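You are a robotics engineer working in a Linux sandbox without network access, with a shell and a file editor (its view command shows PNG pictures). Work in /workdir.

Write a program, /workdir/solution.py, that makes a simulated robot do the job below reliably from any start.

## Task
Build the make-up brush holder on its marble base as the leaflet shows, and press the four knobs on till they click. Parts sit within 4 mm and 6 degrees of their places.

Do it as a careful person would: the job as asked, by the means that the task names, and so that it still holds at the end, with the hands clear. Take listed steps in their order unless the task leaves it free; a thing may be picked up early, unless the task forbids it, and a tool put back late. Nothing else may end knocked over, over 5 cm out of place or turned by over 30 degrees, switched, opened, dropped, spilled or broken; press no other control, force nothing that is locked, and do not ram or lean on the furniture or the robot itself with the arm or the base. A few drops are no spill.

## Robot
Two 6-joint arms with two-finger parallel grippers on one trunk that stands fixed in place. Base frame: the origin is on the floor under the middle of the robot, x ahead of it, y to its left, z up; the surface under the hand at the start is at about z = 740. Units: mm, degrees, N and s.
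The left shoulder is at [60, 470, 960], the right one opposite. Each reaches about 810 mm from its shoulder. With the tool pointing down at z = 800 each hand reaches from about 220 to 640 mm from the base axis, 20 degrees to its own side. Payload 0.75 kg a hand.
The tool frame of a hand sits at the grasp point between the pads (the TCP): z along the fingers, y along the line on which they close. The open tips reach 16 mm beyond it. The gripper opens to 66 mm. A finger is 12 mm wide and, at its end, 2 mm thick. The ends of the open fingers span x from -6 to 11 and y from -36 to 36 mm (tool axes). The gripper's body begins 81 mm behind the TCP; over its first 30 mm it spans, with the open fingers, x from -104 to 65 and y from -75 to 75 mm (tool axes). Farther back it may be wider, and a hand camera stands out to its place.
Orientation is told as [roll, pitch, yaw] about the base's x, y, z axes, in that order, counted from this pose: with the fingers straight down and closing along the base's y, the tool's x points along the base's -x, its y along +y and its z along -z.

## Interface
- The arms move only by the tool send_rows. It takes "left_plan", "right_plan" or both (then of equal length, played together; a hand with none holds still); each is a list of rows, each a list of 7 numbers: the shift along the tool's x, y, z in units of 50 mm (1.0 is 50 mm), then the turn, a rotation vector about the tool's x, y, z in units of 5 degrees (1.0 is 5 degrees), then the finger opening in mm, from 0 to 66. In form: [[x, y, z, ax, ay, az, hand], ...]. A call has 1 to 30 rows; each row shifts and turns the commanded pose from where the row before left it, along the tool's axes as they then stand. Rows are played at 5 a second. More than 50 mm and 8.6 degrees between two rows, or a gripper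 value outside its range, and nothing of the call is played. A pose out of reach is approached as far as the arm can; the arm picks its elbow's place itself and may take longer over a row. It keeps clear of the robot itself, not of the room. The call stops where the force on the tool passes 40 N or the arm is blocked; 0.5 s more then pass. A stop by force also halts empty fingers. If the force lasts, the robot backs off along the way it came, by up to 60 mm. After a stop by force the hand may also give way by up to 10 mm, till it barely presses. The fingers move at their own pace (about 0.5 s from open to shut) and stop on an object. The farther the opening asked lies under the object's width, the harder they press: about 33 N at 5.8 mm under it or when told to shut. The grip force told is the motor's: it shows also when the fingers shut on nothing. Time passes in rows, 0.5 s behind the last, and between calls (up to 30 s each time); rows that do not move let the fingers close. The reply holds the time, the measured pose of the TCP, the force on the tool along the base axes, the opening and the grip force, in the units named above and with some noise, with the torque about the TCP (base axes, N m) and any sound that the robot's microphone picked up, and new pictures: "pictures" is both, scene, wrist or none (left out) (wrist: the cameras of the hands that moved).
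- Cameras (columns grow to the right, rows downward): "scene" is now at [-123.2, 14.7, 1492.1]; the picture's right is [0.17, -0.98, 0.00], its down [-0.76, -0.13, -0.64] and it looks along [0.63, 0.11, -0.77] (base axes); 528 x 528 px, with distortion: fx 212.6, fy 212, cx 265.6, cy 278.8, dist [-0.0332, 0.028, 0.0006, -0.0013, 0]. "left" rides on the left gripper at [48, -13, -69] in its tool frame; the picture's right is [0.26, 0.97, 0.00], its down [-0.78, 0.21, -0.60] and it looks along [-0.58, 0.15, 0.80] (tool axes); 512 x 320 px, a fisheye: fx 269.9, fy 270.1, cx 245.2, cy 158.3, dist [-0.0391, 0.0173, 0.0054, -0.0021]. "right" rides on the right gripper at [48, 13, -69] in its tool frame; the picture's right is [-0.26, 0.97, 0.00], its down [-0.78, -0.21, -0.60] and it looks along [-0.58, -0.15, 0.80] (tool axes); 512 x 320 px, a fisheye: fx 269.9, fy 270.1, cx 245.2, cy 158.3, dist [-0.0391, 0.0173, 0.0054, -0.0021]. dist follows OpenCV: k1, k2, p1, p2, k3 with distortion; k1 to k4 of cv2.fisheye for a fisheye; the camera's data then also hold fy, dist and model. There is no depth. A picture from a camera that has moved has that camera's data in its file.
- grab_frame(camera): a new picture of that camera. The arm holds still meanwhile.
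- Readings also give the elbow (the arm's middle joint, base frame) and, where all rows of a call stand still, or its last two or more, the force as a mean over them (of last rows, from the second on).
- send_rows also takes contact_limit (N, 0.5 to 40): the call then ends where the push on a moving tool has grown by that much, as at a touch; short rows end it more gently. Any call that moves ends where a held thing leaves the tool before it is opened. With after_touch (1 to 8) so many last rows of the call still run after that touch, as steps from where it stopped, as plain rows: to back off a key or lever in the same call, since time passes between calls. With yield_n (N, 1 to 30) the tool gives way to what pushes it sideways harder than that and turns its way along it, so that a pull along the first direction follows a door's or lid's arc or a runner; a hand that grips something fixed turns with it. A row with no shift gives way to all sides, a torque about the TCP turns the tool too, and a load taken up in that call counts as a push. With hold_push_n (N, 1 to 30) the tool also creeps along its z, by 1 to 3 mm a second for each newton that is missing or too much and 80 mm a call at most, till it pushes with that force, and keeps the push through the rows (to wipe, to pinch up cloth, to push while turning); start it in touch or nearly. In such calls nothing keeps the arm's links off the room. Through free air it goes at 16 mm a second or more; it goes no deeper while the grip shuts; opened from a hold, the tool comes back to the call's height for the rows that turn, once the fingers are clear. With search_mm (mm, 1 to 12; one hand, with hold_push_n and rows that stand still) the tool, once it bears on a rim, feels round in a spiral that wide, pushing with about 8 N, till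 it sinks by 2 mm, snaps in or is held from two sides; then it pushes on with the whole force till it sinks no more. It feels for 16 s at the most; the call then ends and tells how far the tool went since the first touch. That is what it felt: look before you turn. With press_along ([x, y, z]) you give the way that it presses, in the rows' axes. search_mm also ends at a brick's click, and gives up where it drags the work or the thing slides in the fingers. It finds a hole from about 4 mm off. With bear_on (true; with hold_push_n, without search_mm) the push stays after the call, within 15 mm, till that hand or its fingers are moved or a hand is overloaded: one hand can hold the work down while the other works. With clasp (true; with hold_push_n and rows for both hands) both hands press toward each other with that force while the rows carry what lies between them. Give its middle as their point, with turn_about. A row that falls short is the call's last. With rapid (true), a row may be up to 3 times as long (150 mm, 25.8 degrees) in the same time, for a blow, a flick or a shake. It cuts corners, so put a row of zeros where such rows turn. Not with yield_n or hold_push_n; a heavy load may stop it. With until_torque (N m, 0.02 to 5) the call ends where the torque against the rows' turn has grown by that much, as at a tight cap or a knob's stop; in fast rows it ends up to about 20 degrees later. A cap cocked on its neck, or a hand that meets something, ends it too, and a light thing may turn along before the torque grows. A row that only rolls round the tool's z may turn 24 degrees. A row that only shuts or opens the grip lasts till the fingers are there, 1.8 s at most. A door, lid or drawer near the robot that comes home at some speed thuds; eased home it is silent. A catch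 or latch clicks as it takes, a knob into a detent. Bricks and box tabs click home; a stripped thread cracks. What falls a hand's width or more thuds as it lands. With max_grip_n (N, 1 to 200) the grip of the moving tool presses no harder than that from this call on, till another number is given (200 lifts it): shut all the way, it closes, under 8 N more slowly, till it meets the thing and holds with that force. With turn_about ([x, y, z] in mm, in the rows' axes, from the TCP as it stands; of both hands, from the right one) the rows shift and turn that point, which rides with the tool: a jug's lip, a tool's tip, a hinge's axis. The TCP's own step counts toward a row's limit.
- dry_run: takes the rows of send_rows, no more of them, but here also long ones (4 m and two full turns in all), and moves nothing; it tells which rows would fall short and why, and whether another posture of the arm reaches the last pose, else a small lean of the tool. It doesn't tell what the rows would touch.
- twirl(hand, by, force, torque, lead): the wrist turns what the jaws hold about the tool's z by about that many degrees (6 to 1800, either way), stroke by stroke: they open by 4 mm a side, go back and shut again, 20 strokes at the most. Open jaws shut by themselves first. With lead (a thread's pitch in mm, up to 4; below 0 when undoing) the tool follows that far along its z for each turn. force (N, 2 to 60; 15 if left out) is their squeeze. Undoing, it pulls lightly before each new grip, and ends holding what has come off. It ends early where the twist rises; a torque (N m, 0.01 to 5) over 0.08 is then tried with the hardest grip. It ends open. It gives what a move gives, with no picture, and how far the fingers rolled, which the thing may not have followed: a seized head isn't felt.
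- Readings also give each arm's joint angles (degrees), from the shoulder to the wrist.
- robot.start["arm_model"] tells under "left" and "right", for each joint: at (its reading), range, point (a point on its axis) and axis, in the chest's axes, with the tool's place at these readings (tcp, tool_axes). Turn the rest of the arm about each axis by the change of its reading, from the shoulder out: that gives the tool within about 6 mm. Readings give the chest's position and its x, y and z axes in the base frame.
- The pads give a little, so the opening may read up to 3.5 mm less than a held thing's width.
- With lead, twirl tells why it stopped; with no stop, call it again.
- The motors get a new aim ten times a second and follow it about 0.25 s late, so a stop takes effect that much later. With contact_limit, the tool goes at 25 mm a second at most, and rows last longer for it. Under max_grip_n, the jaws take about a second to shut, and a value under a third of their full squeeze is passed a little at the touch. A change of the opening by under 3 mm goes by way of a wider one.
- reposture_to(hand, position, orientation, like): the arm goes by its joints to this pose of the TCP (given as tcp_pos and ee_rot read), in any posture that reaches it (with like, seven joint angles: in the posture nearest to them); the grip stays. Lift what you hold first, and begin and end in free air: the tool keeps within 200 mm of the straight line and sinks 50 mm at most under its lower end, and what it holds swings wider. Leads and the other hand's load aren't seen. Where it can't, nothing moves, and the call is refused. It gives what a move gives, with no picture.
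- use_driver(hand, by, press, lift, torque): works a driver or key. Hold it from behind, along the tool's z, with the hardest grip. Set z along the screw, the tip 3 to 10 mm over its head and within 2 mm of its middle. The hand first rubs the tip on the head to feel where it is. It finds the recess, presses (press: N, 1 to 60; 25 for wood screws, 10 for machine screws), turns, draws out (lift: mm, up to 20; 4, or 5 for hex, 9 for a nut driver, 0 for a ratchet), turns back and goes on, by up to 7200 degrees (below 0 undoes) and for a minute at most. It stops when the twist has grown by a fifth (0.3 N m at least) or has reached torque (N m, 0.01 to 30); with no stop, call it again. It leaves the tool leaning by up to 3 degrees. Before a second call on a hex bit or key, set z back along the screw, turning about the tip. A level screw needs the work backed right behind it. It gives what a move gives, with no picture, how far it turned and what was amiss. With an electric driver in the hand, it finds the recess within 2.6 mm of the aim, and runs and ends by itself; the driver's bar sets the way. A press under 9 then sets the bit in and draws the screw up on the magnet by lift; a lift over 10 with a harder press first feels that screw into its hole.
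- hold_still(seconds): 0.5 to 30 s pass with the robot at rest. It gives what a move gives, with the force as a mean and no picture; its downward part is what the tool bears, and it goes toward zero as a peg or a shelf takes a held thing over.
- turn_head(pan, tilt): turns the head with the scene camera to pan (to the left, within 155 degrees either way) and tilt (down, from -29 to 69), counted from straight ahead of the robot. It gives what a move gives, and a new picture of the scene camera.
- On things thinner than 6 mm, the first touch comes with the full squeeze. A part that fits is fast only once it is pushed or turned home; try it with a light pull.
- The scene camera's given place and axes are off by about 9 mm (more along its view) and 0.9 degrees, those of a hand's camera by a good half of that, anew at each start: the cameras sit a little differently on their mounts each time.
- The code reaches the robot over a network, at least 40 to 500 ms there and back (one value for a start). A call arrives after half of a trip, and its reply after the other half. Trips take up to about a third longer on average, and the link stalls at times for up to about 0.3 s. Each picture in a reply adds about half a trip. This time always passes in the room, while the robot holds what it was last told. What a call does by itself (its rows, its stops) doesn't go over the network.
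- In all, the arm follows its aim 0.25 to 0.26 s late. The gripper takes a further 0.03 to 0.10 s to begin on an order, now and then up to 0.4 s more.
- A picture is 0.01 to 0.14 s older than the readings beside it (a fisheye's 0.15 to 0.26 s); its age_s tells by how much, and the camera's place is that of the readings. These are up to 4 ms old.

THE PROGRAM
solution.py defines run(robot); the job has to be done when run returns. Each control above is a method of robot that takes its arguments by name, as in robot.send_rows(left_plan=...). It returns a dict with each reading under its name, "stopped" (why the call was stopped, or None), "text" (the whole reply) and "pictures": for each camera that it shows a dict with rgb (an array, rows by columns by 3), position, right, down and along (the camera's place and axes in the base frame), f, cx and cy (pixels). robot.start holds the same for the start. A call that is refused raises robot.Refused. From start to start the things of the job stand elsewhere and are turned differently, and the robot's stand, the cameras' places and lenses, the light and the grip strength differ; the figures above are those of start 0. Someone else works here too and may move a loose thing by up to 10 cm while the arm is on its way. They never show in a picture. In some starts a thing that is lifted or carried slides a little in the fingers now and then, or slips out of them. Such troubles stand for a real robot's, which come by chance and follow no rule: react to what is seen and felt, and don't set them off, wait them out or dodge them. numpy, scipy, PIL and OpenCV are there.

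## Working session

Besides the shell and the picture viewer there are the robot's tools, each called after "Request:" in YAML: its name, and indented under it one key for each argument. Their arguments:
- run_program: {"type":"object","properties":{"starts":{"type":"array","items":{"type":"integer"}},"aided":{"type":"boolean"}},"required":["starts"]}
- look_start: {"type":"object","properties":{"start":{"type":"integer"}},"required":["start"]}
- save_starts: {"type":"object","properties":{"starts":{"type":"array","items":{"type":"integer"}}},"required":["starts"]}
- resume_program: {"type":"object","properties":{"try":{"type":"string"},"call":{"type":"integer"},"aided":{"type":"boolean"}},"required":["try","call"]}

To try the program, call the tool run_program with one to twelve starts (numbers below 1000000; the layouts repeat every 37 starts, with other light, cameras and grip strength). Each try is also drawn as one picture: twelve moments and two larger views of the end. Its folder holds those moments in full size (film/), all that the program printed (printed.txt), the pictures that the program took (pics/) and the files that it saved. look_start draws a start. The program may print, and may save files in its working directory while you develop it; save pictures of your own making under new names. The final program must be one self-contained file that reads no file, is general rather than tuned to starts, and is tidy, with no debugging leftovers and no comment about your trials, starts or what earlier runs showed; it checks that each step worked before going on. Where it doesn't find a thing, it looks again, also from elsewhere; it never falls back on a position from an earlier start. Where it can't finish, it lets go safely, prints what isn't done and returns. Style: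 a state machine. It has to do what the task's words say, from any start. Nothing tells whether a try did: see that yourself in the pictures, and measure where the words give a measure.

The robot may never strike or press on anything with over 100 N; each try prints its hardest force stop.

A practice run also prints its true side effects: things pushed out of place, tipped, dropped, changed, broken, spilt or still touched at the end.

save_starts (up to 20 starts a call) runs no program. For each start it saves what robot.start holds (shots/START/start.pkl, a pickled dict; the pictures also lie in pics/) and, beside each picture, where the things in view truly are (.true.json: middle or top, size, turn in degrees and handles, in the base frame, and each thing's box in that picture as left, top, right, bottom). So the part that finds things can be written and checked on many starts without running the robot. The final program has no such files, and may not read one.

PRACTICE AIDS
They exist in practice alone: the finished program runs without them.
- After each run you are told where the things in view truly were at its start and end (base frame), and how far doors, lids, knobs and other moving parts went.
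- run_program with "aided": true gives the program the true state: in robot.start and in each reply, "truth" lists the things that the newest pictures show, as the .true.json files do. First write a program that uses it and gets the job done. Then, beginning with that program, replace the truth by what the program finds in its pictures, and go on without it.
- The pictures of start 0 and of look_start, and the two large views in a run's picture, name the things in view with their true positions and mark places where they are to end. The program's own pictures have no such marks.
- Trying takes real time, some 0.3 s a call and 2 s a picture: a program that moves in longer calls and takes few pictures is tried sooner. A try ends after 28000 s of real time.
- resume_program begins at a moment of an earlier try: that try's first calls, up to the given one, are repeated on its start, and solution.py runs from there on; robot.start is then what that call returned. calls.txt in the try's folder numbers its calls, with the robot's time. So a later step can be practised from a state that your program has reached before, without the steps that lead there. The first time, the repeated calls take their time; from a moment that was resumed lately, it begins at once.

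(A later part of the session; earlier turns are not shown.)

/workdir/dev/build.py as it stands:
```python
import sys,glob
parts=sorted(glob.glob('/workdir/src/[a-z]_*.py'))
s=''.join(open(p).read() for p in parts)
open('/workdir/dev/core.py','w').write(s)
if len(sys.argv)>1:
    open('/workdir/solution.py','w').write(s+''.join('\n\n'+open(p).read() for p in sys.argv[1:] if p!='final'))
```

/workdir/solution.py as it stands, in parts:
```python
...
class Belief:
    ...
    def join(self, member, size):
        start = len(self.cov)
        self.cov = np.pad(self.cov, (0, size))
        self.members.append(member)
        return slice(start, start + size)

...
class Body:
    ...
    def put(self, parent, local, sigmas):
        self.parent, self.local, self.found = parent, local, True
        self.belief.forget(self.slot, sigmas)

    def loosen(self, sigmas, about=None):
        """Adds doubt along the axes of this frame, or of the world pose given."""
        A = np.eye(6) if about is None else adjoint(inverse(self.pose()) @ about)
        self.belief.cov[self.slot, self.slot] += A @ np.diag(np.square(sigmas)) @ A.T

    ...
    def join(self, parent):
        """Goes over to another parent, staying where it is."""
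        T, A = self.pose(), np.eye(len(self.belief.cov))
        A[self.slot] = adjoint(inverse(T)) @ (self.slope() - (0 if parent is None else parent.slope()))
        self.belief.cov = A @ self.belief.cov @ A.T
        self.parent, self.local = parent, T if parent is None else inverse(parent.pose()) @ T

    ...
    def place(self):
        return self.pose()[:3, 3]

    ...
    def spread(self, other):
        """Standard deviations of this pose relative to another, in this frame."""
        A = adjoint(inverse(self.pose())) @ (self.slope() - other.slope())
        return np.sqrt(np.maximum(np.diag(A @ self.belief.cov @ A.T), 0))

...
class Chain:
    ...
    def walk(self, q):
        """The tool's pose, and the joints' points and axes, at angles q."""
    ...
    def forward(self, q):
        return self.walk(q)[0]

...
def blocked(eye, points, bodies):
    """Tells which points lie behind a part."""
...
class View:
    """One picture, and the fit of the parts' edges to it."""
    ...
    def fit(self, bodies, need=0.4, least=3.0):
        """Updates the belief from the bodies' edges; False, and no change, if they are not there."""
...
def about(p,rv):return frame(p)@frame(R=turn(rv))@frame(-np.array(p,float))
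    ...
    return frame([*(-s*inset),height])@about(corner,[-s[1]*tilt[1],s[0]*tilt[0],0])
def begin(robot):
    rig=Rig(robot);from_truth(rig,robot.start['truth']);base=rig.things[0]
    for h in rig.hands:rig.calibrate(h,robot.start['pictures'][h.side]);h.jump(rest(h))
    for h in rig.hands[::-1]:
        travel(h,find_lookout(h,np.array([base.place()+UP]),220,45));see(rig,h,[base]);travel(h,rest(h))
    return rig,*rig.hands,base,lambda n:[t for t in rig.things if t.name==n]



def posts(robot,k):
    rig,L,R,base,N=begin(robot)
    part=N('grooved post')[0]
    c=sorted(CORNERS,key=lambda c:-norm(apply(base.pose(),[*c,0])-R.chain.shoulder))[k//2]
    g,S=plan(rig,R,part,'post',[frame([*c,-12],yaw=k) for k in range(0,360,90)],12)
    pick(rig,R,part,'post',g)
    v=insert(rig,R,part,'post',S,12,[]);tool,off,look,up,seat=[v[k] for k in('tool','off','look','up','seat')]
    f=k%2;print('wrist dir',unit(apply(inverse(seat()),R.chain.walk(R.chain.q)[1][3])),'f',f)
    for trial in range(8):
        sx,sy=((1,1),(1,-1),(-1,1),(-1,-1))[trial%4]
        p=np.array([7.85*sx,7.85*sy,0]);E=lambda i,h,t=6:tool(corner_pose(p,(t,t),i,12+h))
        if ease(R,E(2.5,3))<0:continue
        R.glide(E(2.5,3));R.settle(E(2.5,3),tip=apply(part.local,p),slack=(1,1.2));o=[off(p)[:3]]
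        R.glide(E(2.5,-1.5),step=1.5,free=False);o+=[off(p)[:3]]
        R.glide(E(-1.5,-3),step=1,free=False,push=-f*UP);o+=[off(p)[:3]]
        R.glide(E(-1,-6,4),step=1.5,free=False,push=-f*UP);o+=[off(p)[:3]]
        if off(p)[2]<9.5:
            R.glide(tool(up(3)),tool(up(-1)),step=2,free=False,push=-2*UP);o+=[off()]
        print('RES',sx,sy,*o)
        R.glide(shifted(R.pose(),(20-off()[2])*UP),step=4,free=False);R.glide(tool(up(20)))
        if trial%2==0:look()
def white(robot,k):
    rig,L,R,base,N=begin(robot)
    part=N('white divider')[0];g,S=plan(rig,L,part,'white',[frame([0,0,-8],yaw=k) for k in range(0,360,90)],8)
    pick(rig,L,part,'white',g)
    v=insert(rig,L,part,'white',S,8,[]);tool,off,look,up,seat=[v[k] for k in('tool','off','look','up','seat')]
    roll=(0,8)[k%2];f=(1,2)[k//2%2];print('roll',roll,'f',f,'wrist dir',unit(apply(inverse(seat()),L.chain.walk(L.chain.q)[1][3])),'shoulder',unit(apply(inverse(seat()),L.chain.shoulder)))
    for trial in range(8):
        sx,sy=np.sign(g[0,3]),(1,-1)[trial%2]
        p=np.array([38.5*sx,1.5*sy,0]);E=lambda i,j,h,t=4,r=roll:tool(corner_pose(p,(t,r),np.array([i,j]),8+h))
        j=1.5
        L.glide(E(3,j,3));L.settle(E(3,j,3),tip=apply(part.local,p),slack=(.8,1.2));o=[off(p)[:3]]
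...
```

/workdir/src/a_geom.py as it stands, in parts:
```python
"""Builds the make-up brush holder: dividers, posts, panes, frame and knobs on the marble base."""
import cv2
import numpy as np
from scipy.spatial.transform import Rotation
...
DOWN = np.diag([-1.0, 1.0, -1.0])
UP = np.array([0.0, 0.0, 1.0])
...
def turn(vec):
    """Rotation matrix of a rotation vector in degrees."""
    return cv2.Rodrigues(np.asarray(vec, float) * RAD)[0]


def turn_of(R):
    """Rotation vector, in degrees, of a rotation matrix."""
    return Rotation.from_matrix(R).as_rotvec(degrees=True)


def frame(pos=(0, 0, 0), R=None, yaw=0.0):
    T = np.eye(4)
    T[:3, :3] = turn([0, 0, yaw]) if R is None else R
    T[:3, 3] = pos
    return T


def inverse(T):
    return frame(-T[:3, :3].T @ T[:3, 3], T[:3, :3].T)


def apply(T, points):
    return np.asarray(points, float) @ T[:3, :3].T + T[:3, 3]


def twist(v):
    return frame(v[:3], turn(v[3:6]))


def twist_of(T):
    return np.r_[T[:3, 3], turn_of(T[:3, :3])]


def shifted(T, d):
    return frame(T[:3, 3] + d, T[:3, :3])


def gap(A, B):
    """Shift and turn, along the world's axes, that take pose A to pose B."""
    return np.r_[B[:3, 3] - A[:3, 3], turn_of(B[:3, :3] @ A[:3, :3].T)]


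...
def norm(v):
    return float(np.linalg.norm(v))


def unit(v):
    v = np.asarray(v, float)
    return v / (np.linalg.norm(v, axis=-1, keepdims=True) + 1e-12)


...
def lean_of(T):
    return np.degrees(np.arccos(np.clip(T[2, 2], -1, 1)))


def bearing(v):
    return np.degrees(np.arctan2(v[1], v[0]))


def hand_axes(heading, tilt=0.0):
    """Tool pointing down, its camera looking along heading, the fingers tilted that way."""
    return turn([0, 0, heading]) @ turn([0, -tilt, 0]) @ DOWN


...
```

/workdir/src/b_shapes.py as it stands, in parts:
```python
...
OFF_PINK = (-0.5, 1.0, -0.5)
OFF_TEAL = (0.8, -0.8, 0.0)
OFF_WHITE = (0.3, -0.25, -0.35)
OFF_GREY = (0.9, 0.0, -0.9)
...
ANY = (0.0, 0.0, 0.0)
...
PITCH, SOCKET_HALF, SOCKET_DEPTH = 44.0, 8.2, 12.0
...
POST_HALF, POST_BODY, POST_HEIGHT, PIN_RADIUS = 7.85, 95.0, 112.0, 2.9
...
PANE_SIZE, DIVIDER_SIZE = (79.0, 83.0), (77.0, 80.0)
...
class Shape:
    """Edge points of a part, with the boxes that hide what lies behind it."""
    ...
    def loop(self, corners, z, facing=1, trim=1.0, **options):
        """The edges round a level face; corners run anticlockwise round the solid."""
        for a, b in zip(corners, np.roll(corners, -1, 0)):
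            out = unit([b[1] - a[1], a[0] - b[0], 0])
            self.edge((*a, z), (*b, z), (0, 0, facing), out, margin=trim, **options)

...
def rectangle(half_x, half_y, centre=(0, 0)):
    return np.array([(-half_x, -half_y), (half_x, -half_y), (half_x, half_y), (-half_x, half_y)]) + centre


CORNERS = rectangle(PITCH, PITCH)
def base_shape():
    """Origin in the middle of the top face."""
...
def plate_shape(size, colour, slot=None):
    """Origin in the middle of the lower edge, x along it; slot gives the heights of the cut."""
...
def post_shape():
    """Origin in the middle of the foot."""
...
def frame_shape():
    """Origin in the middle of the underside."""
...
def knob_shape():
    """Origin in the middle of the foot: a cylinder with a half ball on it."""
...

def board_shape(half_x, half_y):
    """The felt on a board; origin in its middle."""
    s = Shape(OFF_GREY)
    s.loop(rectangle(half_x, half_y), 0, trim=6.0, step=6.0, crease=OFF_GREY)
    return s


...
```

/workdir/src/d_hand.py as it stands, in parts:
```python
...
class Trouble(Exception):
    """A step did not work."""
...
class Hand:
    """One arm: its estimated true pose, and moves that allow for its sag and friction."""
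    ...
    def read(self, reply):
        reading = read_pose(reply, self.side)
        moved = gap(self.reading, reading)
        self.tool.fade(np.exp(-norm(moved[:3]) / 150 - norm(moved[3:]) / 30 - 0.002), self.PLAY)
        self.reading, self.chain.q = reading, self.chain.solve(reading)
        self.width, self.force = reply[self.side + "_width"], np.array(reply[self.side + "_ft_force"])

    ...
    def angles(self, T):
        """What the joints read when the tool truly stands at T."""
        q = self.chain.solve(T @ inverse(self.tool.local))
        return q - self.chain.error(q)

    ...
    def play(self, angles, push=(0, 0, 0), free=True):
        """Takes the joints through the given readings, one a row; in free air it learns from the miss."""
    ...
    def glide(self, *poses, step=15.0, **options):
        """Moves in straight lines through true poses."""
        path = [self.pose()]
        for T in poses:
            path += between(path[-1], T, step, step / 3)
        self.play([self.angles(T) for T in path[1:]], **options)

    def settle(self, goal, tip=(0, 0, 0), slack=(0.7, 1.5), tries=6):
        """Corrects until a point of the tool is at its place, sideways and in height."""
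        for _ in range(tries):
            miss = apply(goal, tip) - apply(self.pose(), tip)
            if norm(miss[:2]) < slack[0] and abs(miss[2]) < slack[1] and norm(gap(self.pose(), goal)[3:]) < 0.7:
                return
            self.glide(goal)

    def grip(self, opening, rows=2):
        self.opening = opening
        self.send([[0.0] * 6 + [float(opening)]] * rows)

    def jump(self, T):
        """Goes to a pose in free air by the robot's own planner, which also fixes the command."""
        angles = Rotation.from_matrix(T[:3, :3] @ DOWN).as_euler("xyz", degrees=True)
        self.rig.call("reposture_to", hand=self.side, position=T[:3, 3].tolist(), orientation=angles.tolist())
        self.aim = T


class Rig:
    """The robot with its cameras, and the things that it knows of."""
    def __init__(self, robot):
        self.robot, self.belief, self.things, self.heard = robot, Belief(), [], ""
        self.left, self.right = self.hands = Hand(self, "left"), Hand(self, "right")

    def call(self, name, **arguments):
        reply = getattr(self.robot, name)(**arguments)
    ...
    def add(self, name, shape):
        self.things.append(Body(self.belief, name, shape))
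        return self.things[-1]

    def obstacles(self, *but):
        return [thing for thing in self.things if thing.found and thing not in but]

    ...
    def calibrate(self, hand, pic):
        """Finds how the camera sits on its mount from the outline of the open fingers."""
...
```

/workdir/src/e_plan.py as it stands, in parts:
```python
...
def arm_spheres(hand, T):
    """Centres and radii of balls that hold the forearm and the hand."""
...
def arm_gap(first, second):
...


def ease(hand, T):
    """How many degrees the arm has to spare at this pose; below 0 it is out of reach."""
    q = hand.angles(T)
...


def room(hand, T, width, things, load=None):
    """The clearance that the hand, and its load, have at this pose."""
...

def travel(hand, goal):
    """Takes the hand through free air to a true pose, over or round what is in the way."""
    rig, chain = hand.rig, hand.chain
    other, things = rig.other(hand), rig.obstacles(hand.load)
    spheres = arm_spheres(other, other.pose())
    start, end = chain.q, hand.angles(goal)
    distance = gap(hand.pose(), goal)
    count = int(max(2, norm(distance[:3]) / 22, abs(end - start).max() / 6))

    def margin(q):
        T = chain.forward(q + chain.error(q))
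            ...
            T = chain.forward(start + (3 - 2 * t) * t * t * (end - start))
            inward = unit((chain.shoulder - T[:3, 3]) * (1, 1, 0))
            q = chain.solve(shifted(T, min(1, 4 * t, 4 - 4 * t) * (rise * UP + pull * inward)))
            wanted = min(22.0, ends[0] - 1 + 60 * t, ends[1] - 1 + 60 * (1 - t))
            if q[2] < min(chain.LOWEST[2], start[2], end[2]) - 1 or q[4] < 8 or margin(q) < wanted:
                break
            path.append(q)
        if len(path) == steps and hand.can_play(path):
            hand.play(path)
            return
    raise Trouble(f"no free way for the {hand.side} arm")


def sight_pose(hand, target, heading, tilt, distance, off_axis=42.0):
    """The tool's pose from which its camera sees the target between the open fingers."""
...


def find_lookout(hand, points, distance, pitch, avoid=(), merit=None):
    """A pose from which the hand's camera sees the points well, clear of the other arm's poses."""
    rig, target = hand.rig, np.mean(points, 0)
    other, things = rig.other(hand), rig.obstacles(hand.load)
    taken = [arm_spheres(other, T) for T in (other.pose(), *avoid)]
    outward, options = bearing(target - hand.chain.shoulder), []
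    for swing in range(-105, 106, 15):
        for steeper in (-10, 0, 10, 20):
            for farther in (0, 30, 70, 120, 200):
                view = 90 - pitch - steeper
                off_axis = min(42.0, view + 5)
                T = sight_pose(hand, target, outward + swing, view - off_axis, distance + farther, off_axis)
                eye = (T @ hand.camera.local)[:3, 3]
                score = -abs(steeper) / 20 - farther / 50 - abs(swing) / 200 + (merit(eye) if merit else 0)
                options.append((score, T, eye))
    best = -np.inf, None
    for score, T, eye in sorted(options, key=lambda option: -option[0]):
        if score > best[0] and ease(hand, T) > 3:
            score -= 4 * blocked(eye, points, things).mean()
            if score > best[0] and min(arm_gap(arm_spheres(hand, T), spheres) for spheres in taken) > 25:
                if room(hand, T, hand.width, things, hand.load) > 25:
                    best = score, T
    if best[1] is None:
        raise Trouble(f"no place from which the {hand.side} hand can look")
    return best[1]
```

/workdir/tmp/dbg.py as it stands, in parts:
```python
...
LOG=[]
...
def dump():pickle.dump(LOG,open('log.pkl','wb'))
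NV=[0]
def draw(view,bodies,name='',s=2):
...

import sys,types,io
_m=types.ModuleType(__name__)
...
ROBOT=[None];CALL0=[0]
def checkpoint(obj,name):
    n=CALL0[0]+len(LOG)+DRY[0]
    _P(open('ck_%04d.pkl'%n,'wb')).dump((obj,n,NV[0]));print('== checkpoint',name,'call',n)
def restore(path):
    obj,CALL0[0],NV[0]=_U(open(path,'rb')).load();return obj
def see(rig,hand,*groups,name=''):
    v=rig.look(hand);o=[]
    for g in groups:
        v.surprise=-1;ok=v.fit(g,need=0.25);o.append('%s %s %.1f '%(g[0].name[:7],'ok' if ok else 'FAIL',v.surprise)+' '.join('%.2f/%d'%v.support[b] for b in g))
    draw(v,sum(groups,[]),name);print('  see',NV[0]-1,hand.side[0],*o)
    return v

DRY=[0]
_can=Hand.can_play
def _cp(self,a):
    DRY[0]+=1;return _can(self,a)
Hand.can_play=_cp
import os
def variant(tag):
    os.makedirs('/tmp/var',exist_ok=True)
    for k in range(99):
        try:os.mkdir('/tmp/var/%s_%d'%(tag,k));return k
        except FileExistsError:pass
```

View /workdir/tmp/a.png

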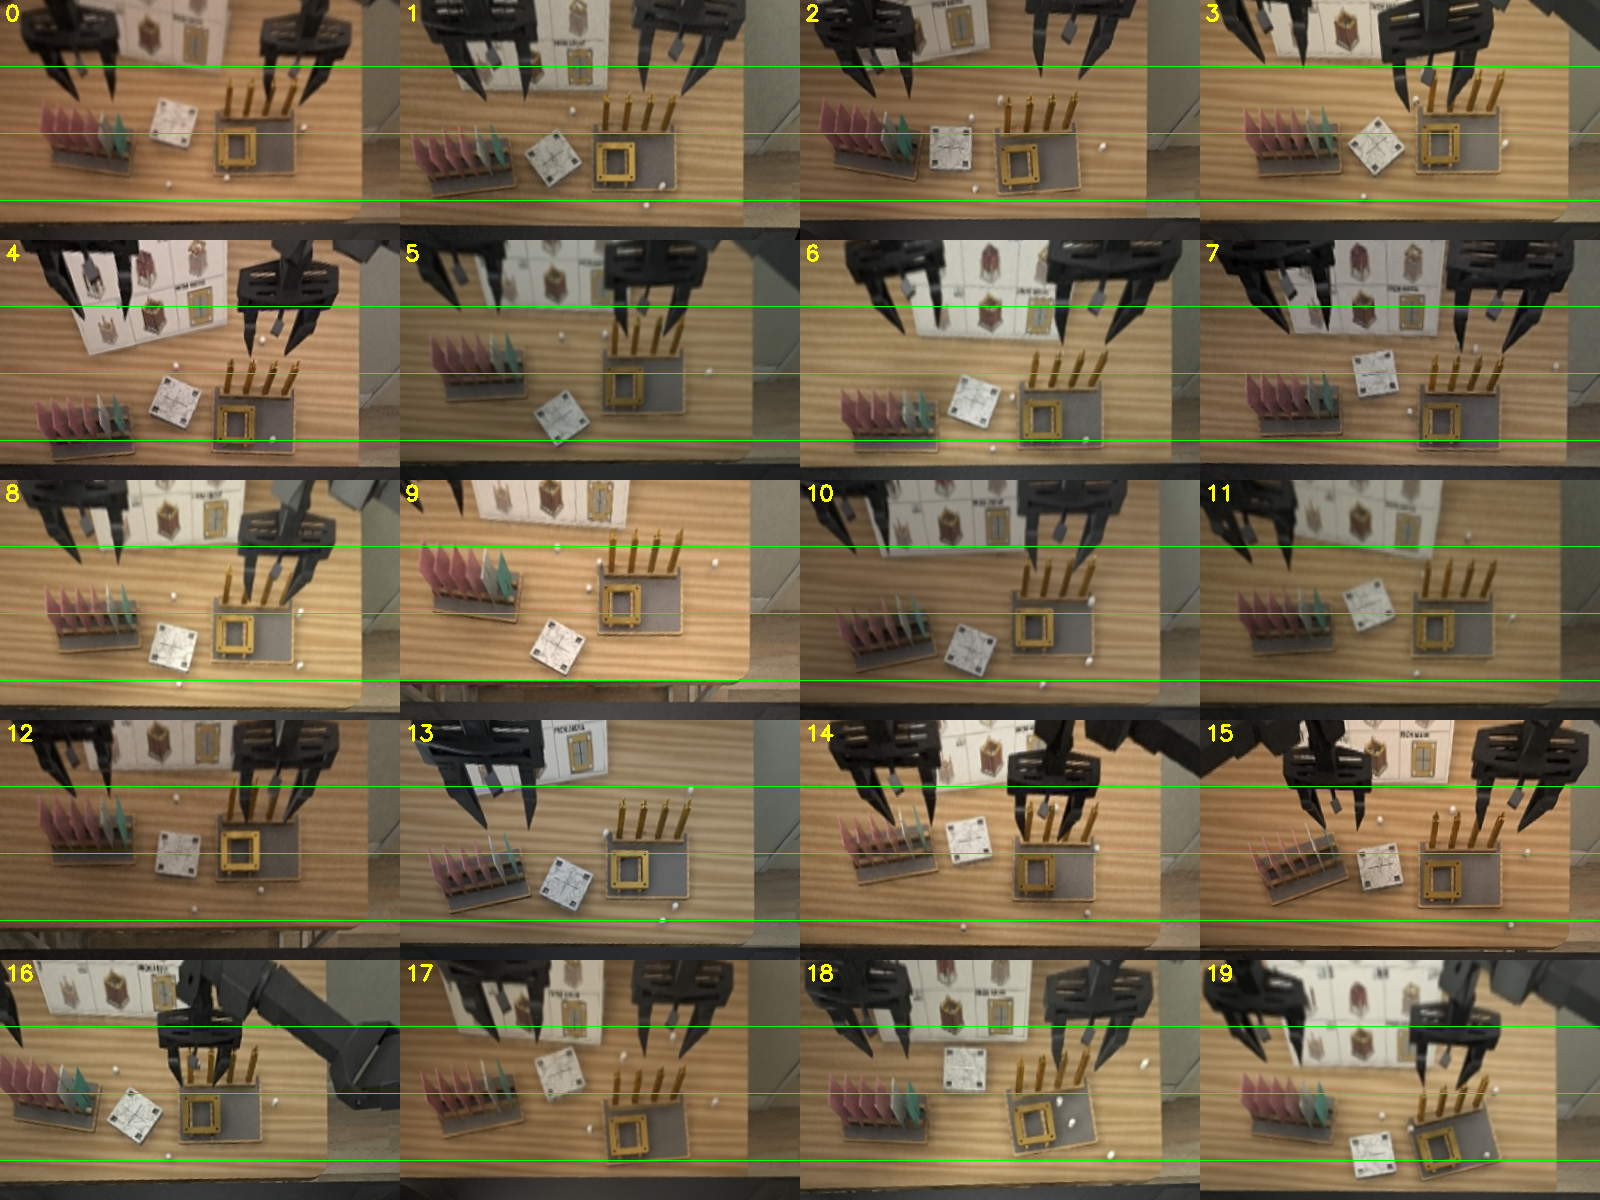

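```bash
cd /workdir; python - <<'E'
s=open('src/b_shapes.py').read()
s=s.replace('''def board_shape(half_x, half_y):
    """The felt on a board; origin in its middle."""
    s = Shape(OFF_GREY)
    s.loop(rectangle(half_x, half_y), 0, trim=6.0, step=6.0, crease=OFF_GREY)
    return s
''','''def block_shape(*boxes):
    """An obstacle that is never fitted."""
    s = Shape(ANY)
    s.boxes = list(boxes)
    return s


DECK = block_shape(((-300, -620, 800), (188, 620, 835)))  # the plate that the arms stand on
''')
open('src/b_shapes.py','w').write(s)
s=open('src/d_hand.py').read()
s=s.replace('''        self.left, self.right = self.hands = Hand(self, "left"), Hand(self, "right")
''','''        self.left, self.right = self.hands = Hand(self, "left"), Hand(self, "right")
        self.add("deck", DECK).put(None, np.eye(4), np.zeros(6))
''')
open('src/d_hand.py','w').write(s)
s=open('src/e_plan.py').read()
s=s[:s.index('def find_lookout')]+'''def lookouts(hand, points, distance, pitch, avoid=(), merit=None):
    """Poses from which the hand's camera sees the points, clear of the other arm's poses; best first."""
    rig, target = hand.rig, np.mean(points, 0)
    other, things = rig.other(hand), rig.obstacles(hand.load)
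    taken = [arm_spheres(other, T) for T in (other.pose(), *avoid)]
    outward, options = bearing(target - hand.chain.shoulder), []
    for swing in range(-105, 106, 15):
        for steeper in (-10, 0, 10, 20, 32):
            for farther in (0, 30, 70, 120, 200):
                view = 90 - pitch - steeper
                off_axis = min(42.0, max(view + 5, 25))
                T = sight_pose(hand, target, outward + swing, view - off_axis, distance + farther, off_axis)
                eye = (T @ hand.camera.local)[:3, 3]
                score = -abs(steeper) / 20 - farther / 50 - abs(swing) / 200 + (merit(eye) if merit else 0)
                options.append((norm(gap(hand.pose(), T)[:3]) / 400 - score, len(options), T, eye))
    heapq.heapify(options)
    while options:
        cost, index, T, eye = heapq.heappop(options)
        if eye is None:
            if min(arm_gap(arm_spheres(hand, T), spheres) for spheres in taken) > 25:
                if room(hand, T, 66.0, things, hand.load) > 25:
                    yield T
        elif ease(hand, T) > 3:
            heapq.heappush(options, (cost + 4 * blocked(eye, points, things).mean(), index, T, None))


def go_look(hand, points, distance, pitch, avoid=(), merit=None):
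    """Takes the hand, wide open, to where it sees the points."""
    for T in itertools.islice(lookouts(hand, np.reshape(points, (-1, 3)), distance, pitch, avoid, merit), 0, 12, 2):
        if norm(gap(hand.pose(), T)[:3]) < 8 and norm(gap(hand.pose(), T)[3:]) < 3:
            return
        path = route(hand, T)
        if path:
            hand.opening = 66.0
            hand.play(path)
            return
    raise Trouble(f"no place from which the {hand.side} hand can look")


def rest(hand):
    """Draws the hand back to its own side."""
    outward = -1 if hand is hand.rig.left else 1
    travel(hand, frame(hand.chain.shoulder + (250, 130 * outward, 40), hand_axes(25 * outward)))
'''
s=s.replace('''def travel(hand, goal):
    """Takes the hand through free air to a true pose, over or round what is in the way."""
''','''def route(hand, goal):
    """Joint readings that lead to a true pose, over or round what is in the way; None if there are none."""
''')
s=s.replace('''            hand.play(path)
            return
    raise Trouble(f"no free way for the {hand.side} arm")
''','''            return path
    return None


def travel(hand, goal):
    """Takes the hand through free air to a true pose; the other arm gives way if it has to."""
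    path, other = route(hand, goal), hand.rig.other(hand)
    if not path and other.load is None and norm(other.pose()[:2, 3] - other.chain.shoulder[:2]) > 300:
        rest(other)
        path = route(hand, goal)
    if not path:
        raise Trouble(f"no free way for the {hand.side} arm")
    hand.play(path)
''')
open('src/e_plan.py','w').write(s)
s=open('src/a_geom.py').read()
s=s.replace('import cv2\n','import heapq\nimport itertools\n\nimport cv2\n')
s=s.replace('''def gap(A, B):''','''def about(point, vec):
    """A turn about a point."""
    return frame(point, turn(vec)) @ frame(-np.asarray(point, float))


def raised(height):
    return frame((0, 0, height))


def gap(A, B):''')
open('src/a_geom.py','w').write(s)
open('src/f_parts.py','w').write('''

# ---------------------------------------------------------------- the parts and how they are held

QUARTERS = (0, 90, 180, 270)
TILTS = (0, 15, 25, 32, 39, 46)


class Kind:
    """A sort of part. Grasps are (cost, tool pose in the part's frame); entry is its way into the seat."""

    def __init__(self, name, shape, side, width, opening, entry, grasps):
        self.name, self.shape, self.side = name, shape, side
        self.width, self.opening, self.entry, self.grasps = width, opening, entry, grasps


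def pinch(point, heading, tilt, pad=(4, 0, 16)):
    """The tool's pose with a point of its pads, by default the tip, at the given point."""
    return frame(point, hand_axes(heading, tilt)) @ frame(-np.array(pad))


def plate_grasps(height, offset):
    return [(0.2 * abs(tilt), frame(yaw=yaw) @ pinch((-offset, 0, height - 19), 0, tilt))
            for yaw in (0, 180) for tilt in (0, -12, 12, -24, 24)]


POST_GRASPS = [(0.15 * tilt + 0.05 * (z - 70), pinch((0, 0, z), yaw, tilt, (3, 0, 7)))
               for yaw in QUARTERS for tilt in TILTS for z in (70, 82)]
FRAME_GRASPS = [(0.15 * tilt, frame(yaw=yaw) @ pinch((0, 45.5 * side, -3), 0, tilt, (5, 0, 16)))
                for yaw in QUARTERS for side in (-1, 1) for tilt in TILTS]
KNOB_GRASPS = [(0.15 * tilt, pinch((0, 0, 3.5), yaw, tilt, (3, 0, 15))) for yaw in range(0, 360, 20) for tilt in TILTS]

WHITE = Kind("white divider", plate_shape(DIVIDER_SIZE, OFF_WHITE, (40, 80)), "left", 2.0, 22, 8, plate_grasps(80, 19))
TEAL = Kind("teal divider", plate_shape(DIVIDER_SIZE, OFF_TEAL, (0, 40)), "left", 2.0, 22, 80, plate_grasps(80, 19))
POST = Kind("post", post_shape(), "right", 15.2, 32, 12, POST_GRASPS)
PANE = Kind("pink pane", plate_shape(PANE_SIZE, OFF_PINK), "left", 2.0, 22, 100, plate_grasps(83, 18))
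FRAME = Kind("top frame", frame_shape(), "right", 16.4, 32, 17, FRAME_GRASPS)
KNOB = Kind("knob", knob_shape(), "right", 16.6, 32, 11, KNOB_GRASPS)

POST_TOP = POST_BODY - SOCKET_DEPTH


def backed(T, distance):
    return T @ raised(-distance)


def plan_move(hand, kind, part, seats):
    """The best score, grasp and seat (a world pose) for taking the part to one of the seats."""
    things, best = hand.rig.obstacles(part), (-np.inf, None, None)
    for cost, grasp in sorted(kind.grasps, key=lambda option: option[0]):
        G = part.pose() @ grasp
        spare = min(ease(hand, G), ease(hand, shifted(G, 60 * UP)) + 5, 18)
        if spare < 0 or 6 + 0.6 * spare - cost < best[0]:
            continue
        free = min(6, *(room(hand, backed(G, back), kind.opening, things) for back in (0, 25, 50)))
        for index, seat in enumerate(seats):
            X = seat @ grasp
            both = min(spare, ease(hand, X), ease(hand, shifted(X, (kind.entry + 12) * UP)) + 3)
            score = 0.6 * both - cost - abs(hand.angles(X)[5]) / 60
            if both > 0 and score + free > best[0]:
                least = min(free, room(hand, X, kind.width + 10, things))
                if least > -0.5 and score + least > best[0]:
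                    best = score + least, grasp, index
    return best


def holds(hand, kind):
    return abs(hand.width - kind.width) < (1.2 if kind.width < 5 else 2.5)


def pick(hand, kind, part, grasp):
    """Takes the part, lifts it clear and finds how it sits in the fingers."""
    rig = hand.rig
    hand.opening = kind.opening + 14
    travel(hand, backed(part.pose() @ grasp, 60))
    part.loosen([0.7, 0.7, 0.3, 0.5, 0.5, 0.5])
    if not rig.look(hand).fit([part]):
        raise Trouble(f"the {kind.name} is not where it was")
    hand.opening = kind.opening
    hand.glide(backed(part.pose() @ grasp, 28))
    if not rig.look(hand).fit([part], need=0.3):
        raise Trouble(f"the {kind.name} is not where it was")
    hand.settle(backed(part.pose() @ grasp, 28), slack=(1.8, 2.5))
    hand.glide(part.pose() @ grasp, step=7)
    hand.settle(part.pose() @ grasp, slack=(1.2, 1.5), tries=2)
    hand.grip(0, 3)
    if not holds(hand, kind):
        raise Trouble(f"the fingers missed the {kind.name}")
    offset = twist_of(inverse(hand.pose()) @ part.pose() @ grasp) * (1, 0, 1, 0, kind is not KNOB, 0)
    part.put(hand.tool, twist(offset) @ inverse(grasp), np.zeros(6))
    part.loosen([0.8, 0.25, 0.8, 0.6, 1.5, 0.6], about=hand.pose())
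    hand.load, start = part, hand.pose()
    hand.play([hand.angles(shifted(start, z * UP)) for z in (3, 7, 12, 18, 26, 36, 45)], free=False)
''')
open('src/g_fit.py','w').write('''

# ---------------------------------------------------------------- seating a part

def corner_pose(corner, tilt, inset, height):
    """A part tilted so that the given corner is lowest, and drawn back from that corner's walls."""
    sign = np.sign(corner[:2])
    return frame((*(-sign * inset), height)) @ about(corner, (-sign[1] * tilt[1], sign[0] * tilt[0], 0))


class Fitter:
    """Brings the part in a hand into its seat. Poses are those of the part, in the seat's frame."""

    def __init__(self, hand, kind, base, seat, mates):
        self.hand, self.kind, self.base, self.seat, self.mates = hand, kind, base, seat, mates
        self.rig, self.part, self.watcher = hand.rig, hand.load, hand.rig.other(hand)

    def world(self):
        return self.base.pose() @ self.seat

    def tool(self, X):
        return self.world() @ X @ inverse(self.part.local)

    def pose(self, body=None):
        return inverse(self.world()) @ (body or self.part).pose()

    def height(self, point=(0, 0, 0)):
        return apply(self.pose(), point)[2]

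    def arrive(self, points):
        """Sets the other hand to watch the given points of the seat, then brings the part over it."""
        over = raised(self.kind.entry + 12)
        go_look(self.watcher, apply(self.world(), points), 160, 38, [self.tool(over), self.tool(np.eye(4))])
        travel(self.hand, self.tool(over))
        self.look(slide=2.0)

    def look(self, slide=0.3):
        self.base.loosen([0.3, 0.3, 0, 0, 0, 0.3])
        self.part.loosen([slide, 0.1, slide, 0.2, slide + 0.2, 0.2], about=self.hand.pose())
        for mate in self.mates:
            mate.loosen([0.1, 0.1, 0, 0.5, 0.5, 0.2])
        for hand in (self.watcher, self.hand):
            view = self.rig.look(hand)
            for group in ([self.base], [self.part], self.mates):
                if group:
                    view.fit(group, need=0.3)

    def hover(self, X, point=(0, 0, 0), slack=0.8):
        self.hand.glide(self.tool(X), step=8)
        self.hand.settle(self.tool(X), apply(self.part.local, point), (slack, 1.2), tries=4)

    def press(self, *poses, step=1.5, force=0.0):
        self.hand.glide(*map(self.tool, poses), step=step, push=-force * UP, free=False)

    def trace(self, poses, force=0.0):
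        """Goes through the poses, one a row."""
        self.hand.play([self.hand.angles(self.tool(X)) for X in poses], push=-force * UP, free=False)

    def lift(self, height):
        self.press(raised(height - self.height()) @ self.pose(), step=5)
''')
s=open('tmp/dbg.py').read()
s=s[:s.index('SH={')]+'''KINDS={'pink pane':PANE,'white divider':WHITE,'teal divider':TEAL,'grooved post':POST,'top frame':FRAME,'pearl knob':KNOB}
def from_truth(rig,truth):
    for t in truth:
        if t['name'] in KINDS or t['name']=='marble base':
            top=t['name']=='marble base';b=rig.add(t['name'] if top else KINDS[t['name']].name,base_shape() if top else KINDS[t['name']].shape);lean=2 if 'pane' in t['name'] or 'divider' in t['name'] else 0.2
            b.put(None,frame([*t['centre'][:2],t['foot_top_z'][top]],yaw=t['yaw']),[1.5,1.5,.5,lean,.1,1])
'''+s[s.index('import sys,types,io'):s.index('def see(')]+'''DRY=[0]
_can=Hand.can_play
def _cp(self,a):
    DRY[0]+=1;ok=_can(self,a)
    if not ok:note('  dry run refused',self.side,self.chain.forward(a[-1])[:3,3])
    return ok
Hand.can_play=_cp
import os,traceback
def variant(tag):
    os.makedirs('/tmp/var',exist_ok=True)
    for k in range(99):
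        try:os.mkdir('/tmp/var/%s_%d'%(tag,k));return k
        except FileExistsError:pass
_F=open('log.txt','w')
def note(*a):print(*a,file=_F,flush=True)
def now():return '[%d %.0fs]'%(CALL0[0]+len(LOG)+DRY[0],LOG[-1]['reply']['t'] if LOG else 0)
_fit=View.fit
VIEW=[None,[],[]]
def flush_view():
    if VIEW[0] is not None:
        note('   see',NV[0]-1,*VIEW[2]);VIEW[:]=None,[],[]
def _lfit(self,bodies,*a,**k):
    self.surprise=-1;ok=_fit(self,bodies,*a,**k)
    if bodies[0].name=='tool':return ok
    if VIEW[0] is not self:flush_view();VIEW[0]=self;VIEW[2].append(getattr(self,'who',''))
    else:NV[0]-=1
    VIEW[1]+=bodies;VIEW[2].append('%s %s %.1f '%(bodies[0].name[:5],'ok' if ok else 'FAIL',self.surprise)+' '.join('%.2f/%d'%self.support[b] for b in bodies)+';')
    draw(self,VIEW[1],getattr(self,'who',''));return ok
View.fit=_lfit
_look=Rig.look
def _llook(self,hand):
    flush_view();v=_look(self,hand);v.who=hand.side[0];return v
Rig.look=_llook
def foff(f,p=(0,0,0)):return np.r_[apply(f.pose(),p)-p,turn_of(f.pose()[:3,:3])].round(1)
def logged(cls,name,after):
    old=getattr(cls,name)
    def new(self,*a,**k):
        r=old(self,*a,**k);flush_view();note(now(),name,*after(self,r,a));return r
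    setattr(cls,name,new)
for _n in('look','hover','press','trace'):logged(Fitter,_n,lambda f,r,a,n=_n:(foff(f),)+((f.part.spread(f.base)[:3],*[twist_of(f.pose(m)).round(1) for m in f.mates]) if n=='look' else ()))
'''
s=s.replace("print('== checkpoint'","note('== checkpoint'")
open('tmp/dbg.py','w').write(s)
open('tmp/e8.py','w').write('''
def begin(robot):
    rig=Rig(robot);from_truth(rig,robot.start['truth']);N=lambda n:[t for t in rig.things if t.name==n];base=N('marble base')[0]
    for h in rig.hands:rig.calibrate(h,robot.start['pictures'][h.side]);h.jump(frame([300,300*(1 if h.side=='left' else -1),1000],hand_axes(0)))
    for h in rig.hands[::-1]:
        go_look(h,base.place()+UP,220,45);rig.look(h).fit([base]);rest(h)
    return rig,*rig.hands,base,N
def fetch(rig,base,kind,parts,seats,mates,points):
    hand=rig.left if kind.side=='left' else rig.right
    part=[p for p in parts if p.parent is None][0]
    sc,g,i=plan_move(hand,kind,part,[base.pose()@S for S in seats]);note('PLAN',kind.name,sc,lean_of(g@frame(R=DOWN)))
    pick(hand,kind,part,g);flush_view();note('picked',hand.width)
    f=Fitter(hand,kind,base,seats[i],mates);f.arrive(points);note('width',hand.width);return f
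def leave(f):
    hand,part=f.hand,f.part
    hand.glide(hand.pose(),free=False);hand.grip(f.kind.width+12,2);part.join(f.base);hand.load=None;part.loosen([.5,.5,.5,1.5,1.5,1.5])
    hand.glide(backed(hand.pose(),45),step=7,free=False)
    for h in (f.watcher,hand):v=f.rig.look(h);v.fit([f.base]);v.fit([part],need=.3)
    flush_view();note('LEFT',f.kind.name,foff(f));part.seat=f.seat
def zig(make,h0,h1,amp,n=16):
    return [make(amp*(0,1,0,-1)[k%4],h0+(h1-h0)*k/n) for k in range(1,n+1)]
def white_try(f,v):
    sx=np.sign(inverse(f.part.local)[0,3]);sy=1
    p=np.array([38.5*sx,1.5*sy,0]);roll=8*(v%2);j=1.2*(v%2)
    E=lambda i,j,h,t=4,r=roll:corner_pose(p,(t,r),np.array([i,j]),8+h)
    f.hover(E(3,j,2.5),p,.5 if v==0 else .9)
    if v==0:f.press(E(3,0,-4))
    elif v==1:f.press(E(3,j,-1.5));f.press(E(3,-1.5,-3),step=.8)
    else:f.trace(zig(lambda y,h:E(3,j*.5+y,h),2,-4,1.3))
    first=f.height(p)
    if first>6.3:return 'miss %.1f'%first
    f.press(E(-1.5,0,-4,4,0),E(-1.5,0,-5,0,0),step=1.2);f.press(raised(-2));f.look(1)
    return 'OK' if max(f.height(p),f.height(-p))<1.5 else 'hang %.1f %.1f'%(f.height(p),f.height(-p))
def teal_try(f,v):
    w=f.mates[0];at=lambda z:apply(f.pose(w),(0,0,z))*(1,1,0)
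    a=(0,3)[v%2]
    f.hover(frame(at(80)+(a,0,83)),slack=.6)
    if v<2:f.press(frame(at(80)+(a,0,75)))
    else:f.trace(zig(lambda y,h:frame(at(80)+(a,y,h)),82,75,1.3))
    if f.height()>78:return 'miss1 %.1f'%f.height()
    f.press(frame(at(40)+(a,0,43)),step=4)
    if v%2==0:f.look()
    c=at(40)
    for k in range(3):
        if v%2:f.trace([frame(c+(x,0,h)) for x,h in zip(np.linspace(3,-5,14)*(-1)**k,np.linspace(41,36,14))])
        else:f.trace([frame(c+((1+k)*1.2*np.cos(i*1.05),(1+k*.3)*np.sin(i*1.05),42-i*.35)) for i in range(20)])
        if f.height()<37.8:break
        f.press(frame(c+(0,0,43)))
    else:return 'miss2'
    f.press(raised(11),step=4)
    for m in range(3):
        f.trace([frame((0,0,10-i*.6),turn((0,(m+.5)*np.sin(i*.8),(m+1)*(0,1,0,-1)[i%4]))) for i in range(13)])
        if f.height()<5.5:break
        f.press(raised(11))
    else:return 'miss3'
    f.press(raised(-2));f.look(1)
    return ('OK %d %d'%(k,m)) if f.height()<1.5 else 'hang'
def post_try(f,v):
    s=np.sign(apply(inverse(f.world()),f.hand.chain.walk(f.hand.chain.q)[1][3])[:2])
    cs=[np.r_[s*m*7.85,0] for m in((1,1),(1,-1),(-1,1),(-1,-1))]
    wr=unit(apply(inverse(f.world()),f.hand.chain.walk(f.hand.chain.q)[1][3])*(1,1,0))
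    p=max(cs,key=lambda c:c@wr+min(ease(f.hand,f.tool(corner_pose(c,(6,6),2.5,15))),8))
    E=lambda i,h,t=6:corner_pose(p,(t,t),i,12+h)
    f.hover(E(2.5,3),p,1);f.press(E(2.5,-2));f.press(E(-1.5,-3),step=1);f.press(E(-1,-6,4))
    if f.height(p)>9.5:return 'miss'
    f.press(raised(3),raised(-2),step=2)
    return 'OK' if f.height()<2 else 'hang'
def pane_try(f,v):
    sx=np.sign(inverse(f.part.local)[0,3]);p=np.array([39.5*sx,1.5,0])
    def mouth():
        a,b=sorted((apply(f.pose(m),(0,0,95)) for m in f.mates),key=lambda x:x[0])
        return frame((a+b)/2*(1,1,0),yaw=bearing(b-a))
    E=lambda i,j,h,t=3,y=0:mouth()@about(p,(0,0,y))@corner_pose(p,(t,0),np.array([i,j]),83+h)
    f.hover(E(.3,0,21,0),p,1);f.hover(E(.7,0,3),p,1);f.look();f.hover(E(.7,0,2.5),p,.5)
    if v%2==0:f.press(E(.7,0,-3.5))
    else:f.trace(zig(lambda y,h:E(.7,y,h),2,-3.5,1.1))
    if f.height(p)>81.3:return 'miss1 %.1f'%f.height(p)
    for k in range(3):
        if v<2:f.press(E(-1,0,-4,3,(0,.7,-.7)[k]),E(-1,0,-6,0,(0,.7,-.7)[k]),step=1)
        else:f.trace([E(-1,0,-4-i/8,3-i*3/16,(0,1,0,-1)[i%4]) for i in range(17)])
        if f.height()<80.5:break
        f.press(E(0,0,-4,4.5))
    else:return 'miss2'
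    f.press(raised(60),step=3)
    if f.height()>64:return 'stuck'
    f.press(raised(-2),step=6);f.look(1)
    return 'OK %d'%k if abs(f.height())<1.5 else 'hang'
def flat_try(f,v):
    e=f.kind.entry
    f.hover(raised(e+3),slack=.8);f.look();f.hover(raised(e+3),slack=.7);f.press(raised(e-6))
    if f.height()>e-3:return 'miss'
    f.press(raised(-2),step=2);f.look(1);return 'OK %.1f'%f.height()
def drill(f,fn,vs,extra=6):
    for n in range(len(vs)+extra):
        v=vs[n%len(vs)];r=fn(f,v);note('RES',f.kind.name,v,r)
        if r.startswith('OK') and n>=len(vs)-1:return
        f.lift(f.kind.entry+8)
        if not r.startswith('OK') or f.kind in(TEAL,PANE):f.look(1)
    raise Trouble('drill')
def run(robot):
  ROBOT[0]=robot
  try:
    k=variant('e8');note('variant',k);rig,L,R,base,N=begin(robot)
    vs=[(k+i)%4 for i in range(4)]
    if k<5:
        f=fetch(rig,base,WHITE,N('white divider'),[frame([0,0,-8],yaw=a) for a in QUARTERS],[],[[-37,0,10],[37,0,10]]);drill(f,white_try,vs*2);leave(f);w=f.part
        checkpoint(rig,'white in')
        f=fetch(rig,base,TEAL,N('teal divider'),[w.seat@frame(yaw=a) for a in(90,270)],[w],[[0,0,80],[0,0,40],[0,0,10]]);drill(f,teal_try,vs);leave(f)
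        return
    cs=sorted(CORNERS,key=lambda c:-norm(apply(base.pose(),[*c,0])-R.chain.shoulder))
    if k<10:cs=[cs[0],cs[1+k%2]]
    posts=[]
    for c in cs:
        f=fetch(rig,base,POST,N('post'),[frame([*c,-12],yaw=a) for a in QUARTERS],[],[[0,0,13],[0,0,32]]);drill(f,post_try,[0]);leave(f);posts.append(f.part)
    checkpoint(rig,'posts in')
    if k<10:
        m=(cs[0]+cs[1])/2;rest(R)
        f=fetch(rig,base,PANE,N('pink pane'),[frame([*m,0],yaw=bearing(m)+a) for a in(90,270)],posts,[[-38,0,85],[38,0,85]]);drill(f,pane_try,vs);leave(f)
        return
    f=fetch(rig,base,FRAME,N('top frame'),[frame([0,0,83],yaw=a) for a in QUARTERS],posts,[[*c,18] for c in CORNERS]);drill(f,flat_try,[0,0]);leave(f);fr=f.part
    checkpoint(rig,'frame in')
    for c,post in list(zip(cs,posts))[:2]:
        kn=sorted(N('knob'),key=lambda b:norm(b.place()-R.chain.shoulder))
        f=fetch(rig,base,KNOB,kn,[frame([*c,89],yaw=a) for a in range(0,360,20)],[post,fr],[[0,0,8],[0,0,25]]);drill(f,flat_try,[0])
        for force in(3,6,9,12,16,20,25):
            f.press(raised(-2),force=force);t=LOG[-1]['reply']['text'];note('force',force,f.hand.force,[x for x in t.split('\\n') if 'click' in x or 'sound' in x or 'hear' in x],{a:b for a,b in LOG[-1]['reply'].items() if 'sound' in a or 'hear' in a})
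            if 'click' in t:break
        f.press(raised(0));f.look(1);leave(f)
  except Exception:flush_view();note(traceback.format_exc()[-500:])
  finally:dump()
''')
E
python dev/build.py tmp/dbg.py tmp/e8.py; python -c "
import runpy,os;os.chdir('/tmp');runpy.run_path('/workdir/solution.py')"
```

```text
(no output)
```

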